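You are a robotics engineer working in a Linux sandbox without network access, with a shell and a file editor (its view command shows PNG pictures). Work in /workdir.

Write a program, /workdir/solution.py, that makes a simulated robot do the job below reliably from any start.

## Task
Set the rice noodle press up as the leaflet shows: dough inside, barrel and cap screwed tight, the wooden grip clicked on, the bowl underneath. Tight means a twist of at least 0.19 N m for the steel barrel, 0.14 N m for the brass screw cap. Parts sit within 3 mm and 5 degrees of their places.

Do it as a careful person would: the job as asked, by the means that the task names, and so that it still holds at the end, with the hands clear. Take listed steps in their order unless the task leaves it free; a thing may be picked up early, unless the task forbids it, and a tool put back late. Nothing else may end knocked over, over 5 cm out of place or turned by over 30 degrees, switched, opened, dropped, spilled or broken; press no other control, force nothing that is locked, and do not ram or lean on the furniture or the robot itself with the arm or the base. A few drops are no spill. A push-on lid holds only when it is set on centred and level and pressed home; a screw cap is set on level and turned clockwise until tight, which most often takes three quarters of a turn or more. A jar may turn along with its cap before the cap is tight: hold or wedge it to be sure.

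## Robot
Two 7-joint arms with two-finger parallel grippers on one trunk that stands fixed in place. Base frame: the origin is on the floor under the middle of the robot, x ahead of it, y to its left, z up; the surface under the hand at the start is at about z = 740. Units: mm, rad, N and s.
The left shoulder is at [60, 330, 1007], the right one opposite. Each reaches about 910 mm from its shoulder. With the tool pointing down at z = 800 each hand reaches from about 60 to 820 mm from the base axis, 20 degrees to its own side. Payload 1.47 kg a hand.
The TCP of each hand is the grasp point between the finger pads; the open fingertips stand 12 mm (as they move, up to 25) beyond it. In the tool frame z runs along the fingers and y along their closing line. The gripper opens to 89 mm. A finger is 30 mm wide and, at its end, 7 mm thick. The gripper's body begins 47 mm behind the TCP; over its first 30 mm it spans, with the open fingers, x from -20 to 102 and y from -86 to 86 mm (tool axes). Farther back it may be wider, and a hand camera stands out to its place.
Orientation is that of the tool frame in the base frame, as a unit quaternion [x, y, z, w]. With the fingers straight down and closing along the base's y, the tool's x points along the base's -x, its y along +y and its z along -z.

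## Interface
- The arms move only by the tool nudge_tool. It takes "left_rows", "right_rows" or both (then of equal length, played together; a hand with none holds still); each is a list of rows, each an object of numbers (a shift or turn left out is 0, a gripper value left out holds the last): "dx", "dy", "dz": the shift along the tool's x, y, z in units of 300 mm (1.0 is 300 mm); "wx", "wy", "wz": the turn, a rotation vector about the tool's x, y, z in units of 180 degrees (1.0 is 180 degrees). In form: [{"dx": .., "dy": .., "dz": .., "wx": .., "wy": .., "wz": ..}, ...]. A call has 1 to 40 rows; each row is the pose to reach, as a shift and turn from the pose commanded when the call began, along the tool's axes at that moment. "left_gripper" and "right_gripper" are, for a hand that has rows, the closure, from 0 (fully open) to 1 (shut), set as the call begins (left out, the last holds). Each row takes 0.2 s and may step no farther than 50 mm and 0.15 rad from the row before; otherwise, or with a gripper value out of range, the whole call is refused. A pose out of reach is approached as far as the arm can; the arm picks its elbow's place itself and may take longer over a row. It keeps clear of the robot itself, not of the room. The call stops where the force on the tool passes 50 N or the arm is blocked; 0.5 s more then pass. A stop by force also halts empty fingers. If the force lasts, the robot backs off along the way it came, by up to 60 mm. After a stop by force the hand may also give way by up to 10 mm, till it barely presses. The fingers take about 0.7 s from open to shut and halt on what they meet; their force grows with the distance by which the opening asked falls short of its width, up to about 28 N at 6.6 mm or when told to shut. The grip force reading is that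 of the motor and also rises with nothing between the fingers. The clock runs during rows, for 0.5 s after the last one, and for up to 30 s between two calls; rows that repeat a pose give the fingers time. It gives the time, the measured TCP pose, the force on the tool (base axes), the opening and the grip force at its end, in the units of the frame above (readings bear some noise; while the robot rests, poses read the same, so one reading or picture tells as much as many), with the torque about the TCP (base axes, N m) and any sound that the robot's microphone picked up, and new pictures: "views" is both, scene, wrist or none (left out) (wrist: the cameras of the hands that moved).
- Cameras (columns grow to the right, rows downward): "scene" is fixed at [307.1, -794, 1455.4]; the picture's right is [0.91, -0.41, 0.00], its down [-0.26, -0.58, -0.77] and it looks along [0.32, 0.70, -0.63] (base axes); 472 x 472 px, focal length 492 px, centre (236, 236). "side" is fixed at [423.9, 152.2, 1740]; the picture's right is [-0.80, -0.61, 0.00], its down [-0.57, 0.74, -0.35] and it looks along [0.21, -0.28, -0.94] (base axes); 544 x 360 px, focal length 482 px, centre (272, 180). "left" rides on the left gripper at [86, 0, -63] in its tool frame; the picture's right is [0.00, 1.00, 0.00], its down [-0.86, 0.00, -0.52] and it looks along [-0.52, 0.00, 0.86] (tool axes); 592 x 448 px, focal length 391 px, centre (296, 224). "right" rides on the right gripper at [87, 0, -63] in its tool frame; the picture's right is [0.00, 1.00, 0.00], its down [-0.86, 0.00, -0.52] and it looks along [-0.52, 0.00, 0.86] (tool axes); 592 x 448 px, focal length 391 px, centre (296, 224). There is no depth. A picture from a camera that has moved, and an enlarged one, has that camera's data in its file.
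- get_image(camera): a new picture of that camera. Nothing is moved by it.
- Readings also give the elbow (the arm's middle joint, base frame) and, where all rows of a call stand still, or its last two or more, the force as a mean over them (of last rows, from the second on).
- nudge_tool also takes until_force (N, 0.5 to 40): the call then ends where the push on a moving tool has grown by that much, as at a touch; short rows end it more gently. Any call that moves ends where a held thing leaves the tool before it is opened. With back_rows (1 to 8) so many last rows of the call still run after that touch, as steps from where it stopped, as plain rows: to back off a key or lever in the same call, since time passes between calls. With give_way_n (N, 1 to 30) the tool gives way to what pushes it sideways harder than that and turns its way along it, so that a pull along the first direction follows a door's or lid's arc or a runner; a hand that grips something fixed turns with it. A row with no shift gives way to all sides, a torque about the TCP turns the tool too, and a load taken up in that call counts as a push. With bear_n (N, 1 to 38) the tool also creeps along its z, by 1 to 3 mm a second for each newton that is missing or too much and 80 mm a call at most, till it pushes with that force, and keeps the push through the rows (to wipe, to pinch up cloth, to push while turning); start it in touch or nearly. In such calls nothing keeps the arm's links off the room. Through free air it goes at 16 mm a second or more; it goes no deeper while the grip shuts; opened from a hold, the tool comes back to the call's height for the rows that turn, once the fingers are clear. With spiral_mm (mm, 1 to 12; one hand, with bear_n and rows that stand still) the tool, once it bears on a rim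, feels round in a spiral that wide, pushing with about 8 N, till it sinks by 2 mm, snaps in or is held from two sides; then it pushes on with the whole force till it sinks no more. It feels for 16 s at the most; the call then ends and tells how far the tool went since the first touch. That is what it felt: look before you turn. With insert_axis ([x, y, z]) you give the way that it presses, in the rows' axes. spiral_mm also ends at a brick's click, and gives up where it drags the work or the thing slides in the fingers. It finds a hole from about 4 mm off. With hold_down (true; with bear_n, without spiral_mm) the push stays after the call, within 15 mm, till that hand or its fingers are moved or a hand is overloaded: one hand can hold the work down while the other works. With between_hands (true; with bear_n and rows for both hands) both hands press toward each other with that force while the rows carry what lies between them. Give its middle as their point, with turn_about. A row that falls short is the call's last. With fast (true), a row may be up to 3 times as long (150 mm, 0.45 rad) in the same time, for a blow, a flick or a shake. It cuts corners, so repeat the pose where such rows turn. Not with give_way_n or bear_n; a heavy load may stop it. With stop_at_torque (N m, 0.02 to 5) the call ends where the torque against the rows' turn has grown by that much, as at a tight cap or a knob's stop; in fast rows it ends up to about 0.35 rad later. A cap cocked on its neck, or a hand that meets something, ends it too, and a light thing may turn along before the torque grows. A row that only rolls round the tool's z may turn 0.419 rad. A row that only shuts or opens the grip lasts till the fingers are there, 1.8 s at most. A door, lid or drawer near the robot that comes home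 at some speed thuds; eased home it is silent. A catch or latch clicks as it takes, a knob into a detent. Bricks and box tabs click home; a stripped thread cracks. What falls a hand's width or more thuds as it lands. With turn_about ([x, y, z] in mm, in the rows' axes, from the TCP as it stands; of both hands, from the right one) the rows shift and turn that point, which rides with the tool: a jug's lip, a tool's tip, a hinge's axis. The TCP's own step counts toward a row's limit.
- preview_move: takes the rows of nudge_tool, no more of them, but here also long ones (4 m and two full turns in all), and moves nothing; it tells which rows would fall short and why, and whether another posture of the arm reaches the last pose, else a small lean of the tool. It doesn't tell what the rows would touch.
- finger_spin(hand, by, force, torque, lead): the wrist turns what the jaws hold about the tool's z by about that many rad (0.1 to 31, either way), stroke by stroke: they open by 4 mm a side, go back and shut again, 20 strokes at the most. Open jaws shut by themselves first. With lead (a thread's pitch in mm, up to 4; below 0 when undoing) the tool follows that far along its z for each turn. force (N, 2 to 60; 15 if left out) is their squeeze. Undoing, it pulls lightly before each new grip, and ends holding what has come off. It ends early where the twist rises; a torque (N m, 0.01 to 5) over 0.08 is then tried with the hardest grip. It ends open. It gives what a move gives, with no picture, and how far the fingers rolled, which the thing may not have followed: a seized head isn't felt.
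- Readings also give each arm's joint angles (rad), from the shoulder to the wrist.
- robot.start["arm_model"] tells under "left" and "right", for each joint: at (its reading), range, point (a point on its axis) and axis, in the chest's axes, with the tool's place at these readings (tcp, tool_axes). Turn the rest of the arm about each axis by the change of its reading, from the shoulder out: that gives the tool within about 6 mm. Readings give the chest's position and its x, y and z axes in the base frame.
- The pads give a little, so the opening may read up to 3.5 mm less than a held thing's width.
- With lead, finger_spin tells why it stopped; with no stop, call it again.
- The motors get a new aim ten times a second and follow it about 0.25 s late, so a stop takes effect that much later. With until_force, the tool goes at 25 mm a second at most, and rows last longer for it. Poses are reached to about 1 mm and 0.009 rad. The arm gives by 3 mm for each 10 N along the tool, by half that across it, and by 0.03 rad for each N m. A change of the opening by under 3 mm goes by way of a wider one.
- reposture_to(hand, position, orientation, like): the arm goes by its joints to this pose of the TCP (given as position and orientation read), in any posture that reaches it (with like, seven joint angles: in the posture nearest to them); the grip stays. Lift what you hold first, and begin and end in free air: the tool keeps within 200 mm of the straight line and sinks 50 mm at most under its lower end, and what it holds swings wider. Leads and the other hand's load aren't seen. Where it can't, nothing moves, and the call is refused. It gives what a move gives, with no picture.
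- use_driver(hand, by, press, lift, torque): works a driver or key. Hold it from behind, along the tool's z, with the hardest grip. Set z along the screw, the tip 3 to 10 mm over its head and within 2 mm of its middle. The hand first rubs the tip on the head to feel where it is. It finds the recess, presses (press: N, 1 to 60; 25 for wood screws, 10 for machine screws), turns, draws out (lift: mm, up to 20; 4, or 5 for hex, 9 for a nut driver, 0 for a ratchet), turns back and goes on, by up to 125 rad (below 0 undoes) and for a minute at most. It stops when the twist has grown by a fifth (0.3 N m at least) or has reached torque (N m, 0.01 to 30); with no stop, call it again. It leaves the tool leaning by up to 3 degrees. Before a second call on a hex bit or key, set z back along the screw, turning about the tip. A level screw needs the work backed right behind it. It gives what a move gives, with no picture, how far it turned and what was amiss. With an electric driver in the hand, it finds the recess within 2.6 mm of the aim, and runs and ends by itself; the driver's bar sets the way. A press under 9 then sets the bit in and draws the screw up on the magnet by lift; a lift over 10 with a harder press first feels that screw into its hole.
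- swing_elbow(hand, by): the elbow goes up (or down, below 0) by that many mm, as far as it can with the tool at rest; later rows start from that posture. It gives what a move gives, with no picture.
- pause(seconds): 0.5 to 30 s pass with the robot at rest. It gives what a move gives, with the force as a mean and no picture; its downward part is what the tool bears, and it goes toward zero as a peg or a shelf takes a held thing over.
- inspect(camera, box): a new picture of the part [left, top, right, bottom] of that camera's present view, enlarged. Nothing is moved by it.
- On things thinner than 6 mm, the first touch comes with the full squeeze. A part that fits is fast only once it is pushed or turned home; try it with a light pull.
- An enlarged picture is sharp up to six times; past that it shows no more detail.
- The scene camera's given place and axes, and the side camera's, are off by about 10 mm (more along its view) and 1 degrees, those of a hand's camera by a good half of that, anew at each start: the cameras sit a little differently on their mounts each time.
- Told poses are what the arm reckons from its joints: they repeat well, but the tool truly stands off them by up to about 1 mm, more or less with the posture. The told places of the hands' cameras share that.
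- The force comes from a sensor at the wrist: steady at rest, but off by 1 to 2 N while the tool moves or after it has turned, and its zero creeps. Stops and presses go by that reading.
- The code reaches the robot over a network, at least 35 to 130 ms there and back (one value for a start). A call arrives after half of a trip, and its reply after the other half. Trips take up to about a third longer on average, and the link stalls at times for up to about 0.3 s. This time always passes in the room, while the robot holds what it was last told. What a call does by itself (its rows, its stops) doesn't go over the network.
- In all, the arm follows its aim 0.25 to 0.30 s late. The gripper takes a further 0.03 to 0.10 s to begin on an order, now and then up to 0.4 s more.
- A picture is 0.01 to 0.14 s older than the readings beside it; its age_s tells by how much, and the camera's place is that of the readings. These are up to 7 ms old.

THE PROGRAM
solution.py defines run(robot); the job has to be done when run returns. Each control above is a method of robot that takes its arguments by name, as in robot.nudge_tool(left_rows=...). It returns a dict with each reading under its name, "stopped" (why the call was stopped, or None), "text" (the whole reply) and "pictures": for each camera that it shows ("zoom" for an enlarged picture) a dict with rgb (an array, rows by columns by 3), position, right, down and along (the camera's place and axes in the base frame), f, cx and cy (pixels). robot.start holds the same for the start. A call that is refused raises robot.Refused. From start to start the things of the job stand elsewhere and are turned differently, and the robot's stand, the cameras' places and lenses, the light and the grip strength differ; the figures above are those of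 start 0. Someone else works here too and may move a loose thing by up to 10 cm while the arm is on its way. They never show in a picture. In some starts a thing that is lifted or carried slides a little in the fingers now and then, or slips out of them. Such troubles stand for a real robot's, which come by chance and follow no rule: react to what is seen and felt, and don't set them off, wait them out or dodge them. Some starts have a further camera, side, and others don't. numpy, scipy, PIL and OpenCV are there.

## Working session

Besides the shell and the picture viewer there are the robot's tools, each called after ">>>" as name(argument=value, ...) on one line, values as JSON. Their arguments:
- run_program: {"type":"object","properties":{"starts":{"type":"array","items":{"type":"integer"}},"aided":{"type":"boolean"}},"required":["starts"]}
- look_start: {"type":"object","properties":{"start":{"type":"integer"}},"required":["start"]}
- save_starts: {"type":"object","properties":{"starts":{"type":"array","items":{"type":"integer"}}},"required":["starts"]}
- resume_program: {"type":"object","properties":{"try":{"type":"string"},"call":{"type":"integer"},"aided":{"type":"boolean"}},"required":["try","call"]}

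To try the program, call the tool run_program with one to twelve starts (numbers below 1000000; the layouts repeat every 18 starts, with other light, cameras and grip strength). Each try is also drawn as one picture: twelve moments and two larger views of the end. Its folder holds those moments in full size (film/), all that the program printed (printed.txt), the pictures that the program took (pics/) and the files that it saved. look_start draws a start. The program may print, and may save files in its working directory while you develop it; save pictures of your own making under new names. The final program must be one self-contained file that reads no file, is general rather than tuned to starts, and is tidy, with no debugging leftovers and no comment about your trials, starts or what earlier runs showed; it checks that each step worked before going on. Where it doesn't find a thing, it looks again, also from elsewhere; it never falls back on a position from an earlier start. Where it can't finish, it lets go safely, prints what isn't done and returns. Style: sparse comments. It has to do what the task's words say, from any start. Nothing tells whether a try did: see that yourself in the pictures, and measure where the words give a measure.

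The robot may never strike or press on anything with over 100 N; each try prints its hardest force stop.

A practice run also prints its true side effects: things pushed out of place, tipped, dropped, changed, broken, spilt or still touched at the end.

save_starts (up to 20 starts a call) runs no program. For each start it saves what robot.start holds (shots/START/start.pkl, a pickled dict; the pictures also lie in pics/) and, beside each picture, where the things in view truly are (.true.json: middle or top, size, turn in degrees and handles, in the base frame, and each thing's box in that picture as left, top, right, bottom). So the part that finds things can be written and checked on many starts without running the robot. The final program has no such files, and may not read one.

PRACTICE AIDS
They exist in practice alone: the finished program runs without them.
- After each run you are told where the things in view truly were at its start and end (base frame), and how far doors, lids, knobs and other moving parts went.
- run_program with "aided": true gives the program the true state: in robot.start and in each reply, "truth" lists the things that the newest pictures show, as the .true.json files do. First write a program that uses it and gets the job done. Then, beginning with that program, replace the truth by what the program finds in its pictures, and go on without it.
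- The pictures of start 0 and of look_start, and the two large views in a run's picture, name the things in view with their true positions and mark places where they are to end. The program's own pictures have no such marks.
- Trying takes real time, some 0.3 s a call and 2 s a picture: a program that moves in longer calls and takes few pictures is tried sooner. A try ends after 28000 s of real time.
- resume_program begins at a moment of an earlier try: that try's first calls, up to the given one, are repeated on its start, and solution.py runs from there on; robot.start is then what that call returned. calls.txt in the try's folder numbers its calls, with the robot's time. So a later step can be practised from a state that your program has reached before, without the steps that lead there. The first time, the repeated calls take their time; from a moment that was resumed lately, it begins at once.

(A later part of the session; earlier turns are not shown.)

View /workdir/runs/002_start0/pics/001_zoom.png

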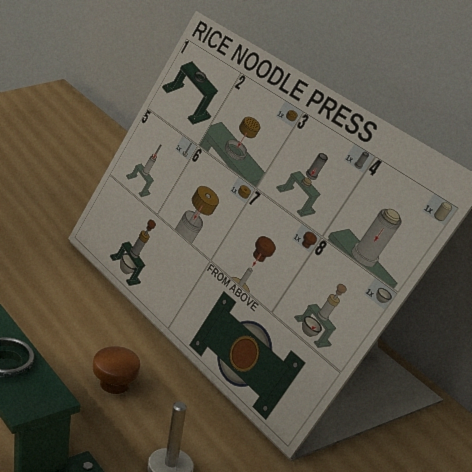

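View /workdir/runs/002_start0/pics/002_zoom.png

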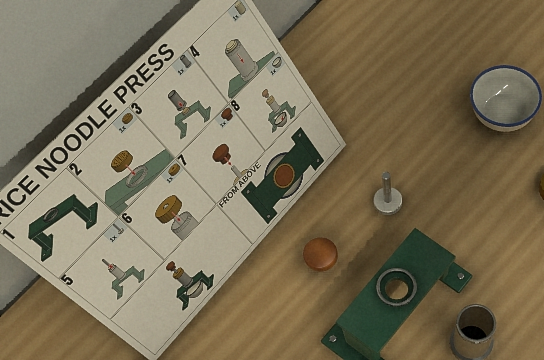

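View /workdir/runs/002_start0/pics/003_zoom.png

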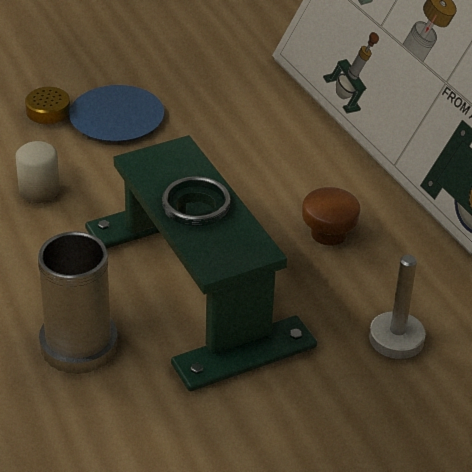

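View /workdir/runs/002_start0/film.png

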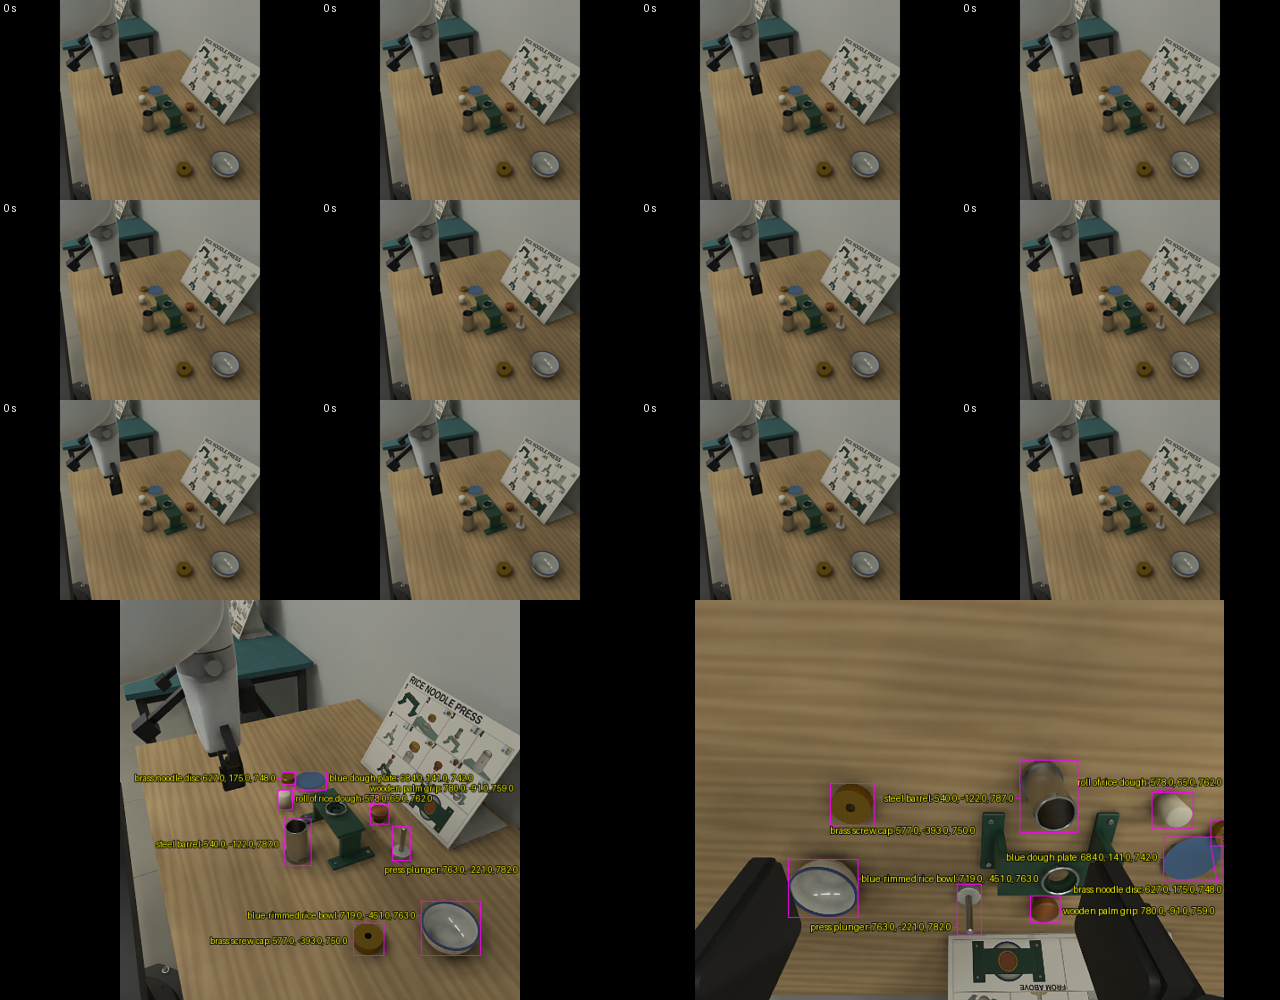

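```bash
cd /workdir; cat > solution.py <<'EOF'
def run(robot):
    for b in ([0,100,90,190],[40,70,130,160],[80,40,170,130],[120,0,210,90],[40,140,130,230],[90,90,180,180],[140,50,230,140]):
        robot.inspect(camera='side', box=b)
    for b in ([320,90,400,170],[370,110,450,190],[400,130,472,202],[295,130,375,210],[340,150,420,230],[380,180,460,260]):
        robot.inspect(camera='scene', box=b)
EOF
cat > /tmp/lay.py <<'EOF'
import pickle, json, glob
for s in range(18):
    d = pickle.load(open(f'shots/{s}/start.pkl','rb'))
    print(s, list(d['pictures']), d['left_position'], d['right_position'], d['chest position'], d['left_orientation'], d['right_orientation'])
    th = {}
    for f in glob.glob(f'shots/{s}/pics/*.true.json'):
        for t in json.load(open(f))['things']:
            th[t['name']] = t
    for k in sorted(th):
        t=th[k]; print('    ', k, t['centre'], t['size'], t['yaw'], t['tilt'], t['foot_top_z'], {a:b for a,b in t.items() if a not in ('name','centre','size','yaw','tilt','foot_top_z','box')})
EOF
python3 /tmp/lay.py
```

```text
0 ['scene', 'right', 'left', 'side'] [442.8, 134.2, 1026.2] [392.0, -245.7, 1117.3] [-0.1, -0.0, 1006.9] [0.0, 1.0, 0.0, 0.0] [-0.001, 1.0, 0.0, 0.0]
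     blue dough plate [684.0, 141.0, 742.0] [90.0, 90.0, 5.0] -64.0 0 [740.0, 745.0] {}
     blue-rimmed rice bowl [719.0, -451.0, 763.0] [106.0, 103.0, 47.0] 0.0 0 [740.0, 787.0] {}
     brass noodle disc [627.0, 175.0, 748.0] [42.0, 42.0, 16.0] 116.0 0 [740.0, 756.0] {}
     brass screw cap [577.0, -393.0, 750.0] [58.0, 58.0, 20.0] -145.0 0 [740.0, 760.0] {}
     press plunger [763.0, -221.0, 782.0] [42.0, 42.0, 85.0] 112.0 0 [740.0, 825.0] {}
     roll of rice dough [578.0, 65.0, 762.0] [36.0, 36.0, 45.0] -31.0 0 [740.0, 785.0] {}
     steel barrel [540.0, -122.0, 787.0] [60.0, 60.0, 95.0] 165.0 0 [740.0, 835.0] {}
     wooden palm grip [780.0, -91.0, 759.0] [48.0, 48.0, 38.0] 36.0 0 [740.0, 778.0] {}
1 ['scene', 'right', 'left', 'side'] [436.8, 683.0, 996.5] [345.9, -184.1, 1108.9] [0.2, 0.3, 1007.0] [0.0, 1.0, 0.0, 0.0] [0.0, 1.0, -0.001, -0.001]
     blue-rimmed rice bowl [579.0, -435.0, 763.0] [106.0, 103.0, 47.0] -19.0 0 [740.0, 787.0] {}
     brass noodle disc [602.0, 242.0, 748.0] [42.0, 42.0, 16.0] -72.0 0 [740.0, 756.0] {}
     brass screw cap [635.0, -170.0, 750.0] [58.0, 58.0, 20.0] -151.0 0 [740.0, 760.0] {}
     press plunger [554.0, -176.0, 782.0] [42.0, 42.0, 85.0] 103.0 0 [740.0, 825.0] {}
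     roll of rice dough [730.0, 234.0, 767.0] [36.0, 36.0, 45.0] 62.0 0 [745.0, 790.0] {}
     steel barrel [714.0, 20.0, 787.0] [60.0, 60.0, 95.0] -141.0 0 [740.0, 835.0] {}
     wooden palm grip [758.0, -81.0, 759.0] [48.0, 48.0, 38.0] 15.0 0 [740.0, 778.0] {}
2 ['scene', 'right', 'left', 'side'] [417.8, 197.3, 1065.5] [434.2, -160.3, 1035.2] [-0.2, 0.1, 1007.1] [0.001, 1.0, 0.001, 0.0] [0.0, 1.0, 0.0, 0.0]
     blue dough plate [638.0, 228.0, 742.0] [90.0, 90.0, 5.0] -99.0 0 [740.0, 745.0] {}
     blue-rimmed rice bowl [624.0, -447.0, 763.0] [106.0, 103.0, 47.0] -151.0 0 [740.0, 787.0] {}
     brass noodle disc [461.0, 244.0, 748.0] [42.0, 42.0, 16.0] 25.0 0 [740.0, 756.0] {}
     brass screw cap [596.0, -263.0, 750.0] [58.0, 58.0, 20.0] -106.0 0 [740.0, 760.0] {}
     press plunger [524.0, -118.0, 782.0] [42.0, 42.0, 85.0] -159.0 0 [740.0, 825.0] {}
     roll of rice dough [642.0, 142.0, 758.0] [36.0, 36.0, 45.0] -178.0 90 [733.0, 783.0] {}
     steel barrel [691.0, 334.0, 787.0] [60.0, 60.0, 95.0] 164.0 0 [740.0, 835.0] {}
     wooden palm grip [917.0, -286.0, 759.0] [48.0, 48.0, 38.0] -123.0 0 [740.0, 778.0] {}
3 ['scene', 'right', 'left', 'side'] [359.0, 156.1, 1106.1] [363.8, -145.3, 1108.9] [-0.1, 0.1, 1007.0] [0.0, 1.0, 0.0, 0.0] [-0.001, 1.0, 0.001, 0.0]
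     blue-rimmed rice bowl [711.0, -368.0, 763.0] [106.0, 103.0, 47.0] 12.0 0 [740.0, 787.0] {}
     brass noodle disc [624.0, 123.0, 748.0] [42.0, 42.0, 16.0] 127.0 0 [740.0, 756.0] {}
     brass screw cap [624.0, -233.0, 750.0] [58.0, 58.0, 20.0] -109.0 0 [740.0, 760.0] {}
     press plunger [579.0, -39.0, 782.0] [42.0, 42.0, 85.0] -41.0 0 [740.0, 825.0] {}
     roll of rice dough [774.0, 199.0, 765.0] [36.0, 36.0, 45.0] 97.0 14 [738.0, 793.0] {}
     steel barrel [755.0, 60.0, 787.0] [60.0, 60.0, 95.0] 100.0 0 [740.0, 835.0] {}
     wooden palm grip [480.0, -19.0, 759.0] [48.0, 48.0, 38.0] 47.0 0 [740.0, 778.0] {}
4 ['scene', 'right', 'left', 'side'] [384.9, 74.1, 1115.8] [387.9, -252.4, 1111.7] [0.0, 0.0, 1007.0] [-0.002, 1.0, 0.0, 0.001] [0.0, 1.0, 0.0, 0.0]
     blue-rimmed rice bowl [774.0, -421.0, 763.0] [106.0, 103.0, 47.0] 125.0 0 [740.0, 787.0] {}
     brass noodle disc [754.0, 9.0, 748.0] [42.0, 42.0, 16.0] 159.0 0 [740.0, 756.0] {}
     brass screw cap [547.0, -321.0, 750.0] [58.0, 58.0, 20.0] -87.0 0 [740.0, 760.0] {}
     press plunger [704.0, -304.0, 782.0] [42.0, 42.0, 85.0] 88.0 0 [740.0, 825.0] {}
     roll of rice dough [736.0, -77.0, 762.0] [36.0, 36.0, 45.0] 82.0 0 [740.0, 785.0] {}
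     steel barrel [661.0, 216.0, 787.0] [60.0, 60.0, 95.0] 179.0 0 [740.0, 835.0] {}
     wooden palm grip [766.0, -228.0, 759.0] [48.0, 48.0, 38.0] -96.0 0 [740.0, 778.0] {}
5 ['scene', 'right', 'left', 'side'] [405.0, 224.1, 1027.1] [453.2, -92.9, 1041.7] [0.0, -0.0, 1007.0] [-0.001, 1.0, -0.001, 0.0] [0.0, 1.0, 0.0, 0.0]
     blue dough plate [730.0, 210.0, 742.0] [90.0, 90.0, 5.0] -90.0 0 [740.0, 745.0] {}
     blue-rimmed rice bowl [506.0, -373.0, 763.0] [106.0, 103.0, 47.0] -175.0 0 [740.0, 787.0] {}
     brass noodle disc [582.0, 225.0, 748.0] [42.0, 42.0, 16.0] 52.0 0 [740.0, 756.0] {}
     brass screw cap [539.0, -90.0, 750.0] [58.0, 58.0, 20.0] 177.0 0 [740.0, 760.0] {}
     press plunger [711.0, 19.0, 782.0] [42.0, 42.0, 85.0] 146.0 0 [740.0, 825.0] {}
     roll of rice dough [751.0, 111.0, 762.0] [36.0, 36.0, 45.0] -161.0 0 [740.0, 785.0] {}
     steel barrel [696.0, 339.0, 787.0] [60.0, 60.0, 95.0] 20.0 0 [740.0, 835.0] {}
     wooden palm grip [689.0, -192.0, 759.0] [48.0, 48.0, 38.0] 129.0 0 [740.0, 778.0] {}
6 ['scene', 'right', 'left', 'side'] [460.0, 655.9, 1112.7] [394.8, -240.7, 1074.2] [-0.0, -0.0, 1006.8] [0.0, 1.0, 0.0, 0.0] [-0.001, 1.0, 0.001, 0.001]
     blue-rimmed rice bowl [752.0, -369.0, 763.0] [106.0, 103.0, 47.0] 59.0 0 [740.0, 787.0] {}
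     brass noodle disc [808.0, 72.0, 748.0] [42.0, 42.0, 16.0] -68.0 0 [740.0, 756.0] {}
     brass screw cap [716.0, -224.0, 750.0] [58.0, 58.0, 20.0] -110.0 0 [740.0, 760.0] {}
     press plunger [503.0, -162.0, 782.0] [42.0, 42.0, 85.0] -19.0 0 [740.0, 825.0] {}
     roll of rice dough [639.0, 233.0, 762.0] [36.0, 36.0, 45.0] 4.0 0 [740.0, 785.0] {}
     steel barrel [494.0, -52.0, 787.0] [60.0, 60.0, 95.0] -77.0 0 [740.0, 835.0] {}
     wooden palm grip [724.0, -122.0, 759.0] [48.0, 48.0, 38.0] -86.0 0 [740.0, 778.0] {}
7 ['scene', 'right', 'left', 'side'] [346.6, 182.1, 1101.9] [445.5, -673.2, 996.5] [-0.1, 0.0, 1007.1] [0.0, 1.0, 0.0, 0.0] [0.0, 1.0, 0.0, 0.0]
     blue-rimmed rice bowl [707.0, -466.0, 763.0] [106.0, 103.0, 47.0] 153.0 0 [740.0, 787.0] {}
     brass noodle disc [590.0, 112.0, 748.0] [42.0, 42.0, 16.0] -27.0 0 [740.0, 756.0] {}
     brass screw cap [688.0, -281.0, 750.0] [58.0, 58.0, 20.0] -114.0 0 [740.0, 760.0] {}
     press plunger [553.0, -68.0, 782.0] [42.0, 42.0, 85.0] 55.0 0 [740.0, 825.0] {}
     roll of rice dough [441.0, -102.0, 762.0] [36.0, 36.0, 45.0] -100.0 0 [740.0, 785.0] {}
     steel barrel [541.0, 210.0, 787.0] [60.0, 60.0, 95.0] 149.0 0 [740.0, 835.0] {}
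     wooden palm grip [763.0, -85.0, 759.0] [48.0, 48.0, 38.0] 159.0 0 [740.0, 778.0] {}
8 ['scene', 'right', 'left', 'side'] [446.6, 368.3, 1094.1] [389.1, -44.3, 1092.9] [-0.1, -0.0, 1007.0] [-0.001, 1.0, -0.001, 0.0] [0.0, 1.0, -0.001, 0.0]
     blue-rimmed rice bowl [573.0, -87.0, 763.0] [106.0, 103.0, 47.0] -176.0 0 [740.0, 787.0] {}
     brass noodle disc [749.0, 332.0, 748.0] [42.0, 42.0, 16.0] -84.0 0 [740.0, 756.0] {}
     brass screw cap [598.0, 96.0, 750.0] [58.0, 58.0, 20.0] 76.0 0 [740.0, 760.0] {}
     press plunger [807.0, 58.0, 782.0] [42.0, 42.0, 85.0] 71.0 0 [740.0, 825.0] {}
     roll of rice dough [449.0, 480.0, 762.0] [36.0, 36.0, 45.0] -111.0 0 [740.0, 785.0] {}
     steel barrel [585.0, 311.0, 787.0] [60.0, 60.0, 95.0] -159.0 0 [740.0, 835.0] {}
     wooden palm grip [769.0, 178.0, 759.0] [48.0, 48.0, 38.0] 171.0 0 [740.0, 778.0] {}
9 ['scene', 'right', 'left', 'side'] [494.4, 421.5, 1090.2] [382.8, -81.6, 1081.9] [0.0, 0.1, 1007.1] [0.001, 1.0, 0.0, -0.001] [-0.001, 1.0, 0.0, 0.0]
     blue dough plate [730.0, 410.0, 742.0] [90.0, 90.0, 5.0] -90.0 0 [740.0, 745.0] {}
     blue-rimmed rice bowl [748.0, -130.0, 763.0] [106.0, 103.0, 47.0] -105.0 0 [740.0, 787.0] {}
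     brass noodle disc [726.0, 187.0, 748.0] [42.0, 42.0, 16.0] 50.0 0 [740.0, 756.0] {}
     brass screw cap [503.0, 66.0, 750.0] [58.0, 58.0, 20.0] 106.0 0 [740.0, 760.0] {}
     press plunger [510.0, -72.0, 782.0] [42.0, 42.0, 85.0] -3.0 0 [740.0, 825.0] {}
     roll of rice dough [640.0, 479.0, 762.0] [36.0, 36.0, 45.0] 22.0 0 [740.0, 785.0] {}
     steel barrel [568.0, 198.0, 787.0] [60.0, 60.0, 95.0] -118.0 0 [740.0, 835.0] {}
     wooden palm grip [752.0, 280.0, 759.0] [48.0, 48.0, 38.0] 52.0 0 [740.0, 778.0] {}
10 ['scene', 'right', 'left', 'side'] [423.5, 186.8, 1030.6] [428.5, -175.3, 1036.1] [-0.1, -0.1, 1007.2] [0.0, 1.0, 0.0, 0.0] [-0.001, 1.0, 0.0, 0.001]
     blue dough plate [730.0, 260.0, 742.0] [90.0, 90.0, 5.0] -90.0 0 [740.0, 745.0] {}
     blue-rimmed rice bowl [535.0, -346.0, 763.0] [106.0, 103.0, 47.0] 160.0 0 [740.0, 787.0] {}
     brass noodle disc [790.0, 177.0, 748.0] [42.0, 42.0, 16.0] 77.0 0 [740.0, 756.0] {}
     brass screw cap [741.0, -89.0, 750.0] [58.0, 58.0, 20.0] -91.0 0 [740.0, 760.0] {}
     press plunger [546.0, -103.0, 782.0] [42.0, 42.0, 85.0] 17.0 0 [740.0, 825.0] {}
     roll of rice dough [704.0, 54.0, 762.0] [36.0, 36.0, 45.0] -3.0 0 [740.0, 785.0] {}
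     steel barrel [555.0, 184.0, 787.0] [60.0, 60.0, 95.0] -159.0 0 [740.0, 835.0] {}
     wooden palm grip [670.0, -272.0, 759.0] [48.0, 48.0, 38.0] -51.0 0 [740.0, 778.0] {}
11 ['scene', 'right', 'left', 'side'] [401.4, 288.2, 1120.8] [455.6, -81.8, 1043.7] [0.2, 0.0, 1007.0] [0.0, 1.0, 0.0, 0.0] [-0.001, 1.0, 0.0, 0.0]
     blue-rimmed rice bowl [639.0, -292.0, 763.0] [106.0, 103.0, 47.0] -153.0 0 [740.0, 787.0] {}
     brass noodle disc [566.0, 134.0, 748.0] [42.0, 42.0, 16.0] -119.0 0 [740.0, 756.0] {}
     brass screw cap [538.0, 44.0, 750.0] [58.0, 58.0, 20.0] 93.0 0 [740.0, 760.0] {}
     press plunger [683.0, -105.0, 782.0] [42.0, 42.0, 85.0] -157.0 0 [740.0, 825.0] {}
     roll of rice dough [577.0, 359.0, 762.0] [36.0, 36.0, 45.0] 135.0 0 [740.0, 785.0] {}
     steel barrel [563.0, 257.0, 787.0] [60.0, 60.0, 95.0] 128.0 0 [740.0, 835.0] {}
     wooden palm grip [761.0, 99.0, 759.0] [48.0, 48.0, 38.0] -46.0 0 [740.0, 778.0] {}
12 ['scene', 'right', 'left', 'side'] [321.5, 633.6, 1034.6] [383.3, -79.3, 1102.8] [0.1, -0.2, 1007.0] [0.0, 1.0, 0.0, 0.001] [0.0, 1.0, 0.0, 0.0]
     blue-rimmed rice bowl [743.0, -359.0, 763.0] [106.0, 103.0, 47.0] -160.0 0 [740.0, 787.0] {}
     brass noodle disc [621.0, 256.0, 748.0] [42.0, 42.0, 16.0] -165.0 0 [740.0, 756.0] {}
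     brass screw cap [740.0, -194.0, 750.0] [58.0, 58.0, 20.0] 157.0 0 [740.0, 760.0] {}
     press plunger [747.0, 46.0, 782.0] [42.0, 42.0, 85.0] 77.0 0 [740.0, 825.0] {}
     roll of rice dough [557.0, 183.0, 762.0] [36.0, 36.0, 45.0] 120.0 0 [740.0, 785.0] {}
     steel barrel [503.0, 329.0, 787.0] [60.0, 60.0, 95.0] -76.0 0 [740.0, 835.0] {}
     wooden palm grip [487.0, -302.0, 759.0] [48.0, 48.0, 38.0] -118.0 0 [740.0, 778.0] {}
13 ['scene', 'right', 'left', 'side'] [381.4, 262.0, 1071.1] [458.5, -62.6, 1024.9] [-0.0, -0.2, 1006.8] [-0.001, 1.0, 0.0, 0.0] [0.0, 1.0, 0.0, -0.001]
     blue-rimmed rice bowl [676.0, -371.0, 763.0] [106.0, 103.0, 47.0] 90.0 0 [740.0, 787.0] {}
     brass noodle disc [723.0, 359.0, 748.0] [42.0, 42.0, 16.0] -168.0 0 [740.0, 756.0] {}
     brass screw cap [516.0, -13.0, 750.0] [58.0, 58.0, 20.0] -87.0 0 [740.0, 760.0] {}
     press plunger [616.0, 145.0, 782.0] [42.0, 42.0, 85.0] 61.0 0 [740.0, 825.0] {}
     roll of rice dough [793.0, 59.0, 762.0] [36.0, 36.0, 45.0] 42.0 0 [740.0, 785.0] {}
     steel barrel [599.0, 350.0, 787.0] [60.0, 60.0, 95.0] 129.0 0 [740.0, 835.0] {}
     wooden palm grip [651.0, -233.0, 759.0] [48.0, 48.0, 38.0] 179.0 0 [740.0, 778.0] {}
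14 ['scene', 'right', 'left', 'side'] [438.7, 147.8, 1036.0] [442.5, -135.4, 1024.5] [-0.2, 0.2, 1006.9] [0.0, 1.0, 0.0, 0.0] [0.0, 1.0, 0.0, 0.0]
     blue dough plate [730.0, 210.0, 742.0] [90.0, 90.0, 5.0] -90.0 0 [740.0, 745.0] {}
     blue-rimmed rice bowl [532.0, -268.0, 763.0] [106.0, 103.0, 47.0] -140.0 0 [740.0, 787.0] {}
     brass noodle disc [602.0, 168.0, 748.0] [42.0, 42.0, 16.0] -140.0 0 [740.0, 756.0] {}
     brass screw cap [514.0, -31.0, 750.0] [58.0, 58.0, 20.0] -69.0 0 [740.0, 760.0] {}
     press plunger [503.0, 70.0, 782.0] [42.0, 42.0, 85.0] -81.0 0 [740.0, 825.0] {}
     roll of rice dough [472.0, 272.0, 762.0] [36.0, 36.0, 45.0] -133.0 0 [740.0, 785.0] {}
     steel barrel [755.0, 26.0, 787.0] [60.0, 60.0, 95.0] -116.0 0 [740.0, 835.0] {}
     wooden palm grip [714.0, -195.0, 759.0] [48.0, 48.0, 38.0] 151.0 0 [740.0, 778.0] {}
15 ['scene', 'right', 'left', 'side'] [418.6, 314.4, 1022.8] [381.2, -89.5, 1070.4] [-0.0, -0.1, 1007.1] [0.001, 1.0, 0.001, 0.0] [0.0, 1.0, 0.0, 0.001]
     blue dough plate [656.0, 177.0, 742.0] [90.0, 90.0, 5.0] -92.0 0 [740.0, 745.0] {}
     blue-rimmed rice bowl [662.0, -362.0, 763.0] [106.0, 103.0, 47.0] 47.0 0 [740.0, 787.0] {}
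     brass noodle disc [607.0, 299.0, 748.0] [42.0, 42.0, 16.0] -79.0 0 [740.0, 756.0] {}
     brass screw cap [740.0, 17.0, 750.0] [58.0, 58.0, 20.0] 87.0 0 [740.0, 760.0] {}
     press plunger [763.0, -122.0, 782.0] [42.0, 42.0, 85.0] -2.0 0 [740.0, 825.0] {}
     roll of rice dough [603.0, 191.0, 766.0] [36.0, 36.0, 45.0] 56.0 14 [738.0, 793.0] {}
     steel barrel [495.0, 218.0, 787.0] [60.0, 60.0, 95.0] -20.0 0 [740.0, 835.0] {}
     wooden palm grip [522.0, 59.0, 759.0] [48.0, 48.0, 38.0] 138.0 0 [740.0, 778.0] {}
16 ['scene', 'right', 'left', 'side'] [424.6, 183.9, 1071.9] [375.7, -111.5, 1121.4] [-0.1, 0.2, 1007.2] [0.0, 1.0, 0.0, -0.001] [-0.001, 1.0, -0.001, 0.001]
     blue dough plate [730.0, 210.0, 742.0] [90.0, 90.0, 5.0] -90.0 0 [740.0, 745.0] {}
     blue-rimmed rice bowl [783.0, -119.0, 763.0] [106.0, 103.0, 47.0] 0.0 0 [740.0, 787.0] {}
     brass noodle disc [596.0, 183.0, 748.0] [42.0, 42.0, 16.0] 1.0 0 [740.0, 756.0] {}
     brass screw cap [567.0, -265.0, 750.0] [58.0, 58.0, 20.0] 88.0 0 [740.0, 760.0] {}
     press plunger [746.0, 55.0, 782.0] [42.0, 42.0, 85.0] -158.0 0 [740.0, 825.0] {}
     roll of rice dough [495.0, 301.0, 762.0] [36.0, 36.0, 45.0] 168.0 0 [740.0, 785.0] {}
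     steel barrel [528.0, 72.0, 787.0] [60.0, 60.0, 95.0] 11.0 0 [740.0, 835.0] {}
     wooden palm grip [511.0, -97.0, 759.0] [48.0, 48.0, 38.0] -168.0 0 [740.0, 778.0] {}
17 ['scene', 'right', 'left', 'side'] [434.1, 253.5, 1047.8] [427.4, -177.8, 1055.2] [-0.0, -0.2, 1006.9] [-0.001, 1.0, 0.0, 0.0] [0.0, 1.0, 0.0, 0.002]
     blue dough plate [730.0, 210.0, 742.0] [90.0, 90.0, 5.0] -90.0 0 [740.0, 745.0] {}
     blue-rimmed rice bowl [732.0, -356.0, 763.0] [106.0, 103.0, 47.0] -153.0 0 [740.0, 787.0] {}
     brass noodle disc [764.0, 51.0, 748.0] [42.0, 42.0, 16.0] 170.0 0 [740.0, 756.0] {}
     brass screw cap [727.0, -186.0, 750.0] [58.0, 58.0, 20.0] -157.0 0 [740.0, 760.0] {}
     press plunger [439.0, -216.0, 782.0] [42.0, 42.0, 85.0] 42.0 0 [740.0, 825.0] {}
     roll of rice dough [619.0, 247.0, 762.0] [36.0, 36.0, 45.0] 117.0 0 [740.0, 785.0] {}
     steel barrel [494.0, 135.0, 787.0] [60.0, 60.0, 95.0] -148.0 0 [740.0, 835.0] {}
     wooden palm grip [610.0, 146.0, 759.0] [48.0, 48.0, 38.0] -15.0 0 [740.0, 778.0] {}
```

>>> run_program(starts=[0], aided=true)

```text
start 0: the program ran to its end; ended at 1 s after 13 calls; force stops 0; side effects: none; picture: runs/003_start0/film.png
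truly, at the start (base frame, mm): brass noodle disc middle [627.0, 175.0, 748.0], turned 116.0 degrees; roll of rice dough middle [578.0, 65.0, 762.0], turned -31.0 degrees; press plunger middle [763.0, -221.0, 782.0], turned 112.0 degrees; blue-rimmed rice bowl middle [719.0, -451.0, 763.0], turned 0.0 degrees; steel barrel middle [540.0, -122.0, 787.0], turned 165.0 degrees; brass screw cap middle [577.0, -393.0, 750.0], turned -145.0 degrees; wooden palm grip middle [780.0, -91.0, 759.0], turned 36.0 degrees; blue dough plate middle [684.0, 141.0, 742.0], turned -64.0 degrees
truly, at the end (base frame, mm): brass noodle disc middle [627.0, 175.0, 748.0], turned 116.0 degrees; roll of rice dough middle [578.0, 65.0, 762.0], turned -31.0 degrees; press plunger middle [763.0, -221.0, 782.0], turned 112.0 degrees; blue-rimmed rice bowl middle [719.0, -451.0, 763.0], turned 0.0 degrees; steel barrel middle [540.0, -122.0, 787.0], turned 165.0 degrees; brass screw cap middle [577.0, -393.0, 750.0], turned -145.0 degrees; wooden palm grip middle [780.0, -91.0, 759.0], turned 36.0 degrees; blue dough plate middle [684.0, 141.0, 742.0], turned -64.0 degrees
```

```bash
cd /workdir; cat > /tmp/mont.py <<'EOF'
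import sys
from PIL import Image
out=sys.argv[1]; cols=int(sys.argv[2]); w=int(sys.argv[3]); fs=sys.argv[4:]
ims=[Image.open(f).convert('RGB') for f in fs]
ims=[i.resize((w,int(i.height*w/i.width)),Image.LANCZOS) for i in ims]
h=max(i.height for i in ims)
rows=(len(ims)+cols-1)//cols
M=Image.new('RGB',(cols*w,rows*h))
from PIL import ImageDraw
import os
for k,i in enumerate(ims):
    ImageDraw.Draw(i).text((3,3),'/'.join(fs[k].split('/')[-3:]),fill=(255,255,0))
    M.paste(i,((k%cols)*w,(k//cols)*h))
M.save(out)
EOF
mkdir -p view; python3 /tmp/mont.py view/a.png 3 500 runs/003_start0/pics/00[1-7]_zoom.png;python3 /tmp/mont.py view/b.png 3 472 runs/003_start0/pics/00[89]_zoom.png runs/003_start0/pics/01*_zoom.png
python3 /tmp/mont.py view/c.png 3 472 shots/{0,1,2,3,4,5,6,7,8}/pics/000_scene.png
python3 /tmp/mont.py view/d.png 3 472 shots/{9,10,11,12,13,14,15,16,17}/pics/000_scene.png
```

```text
(no output)
```

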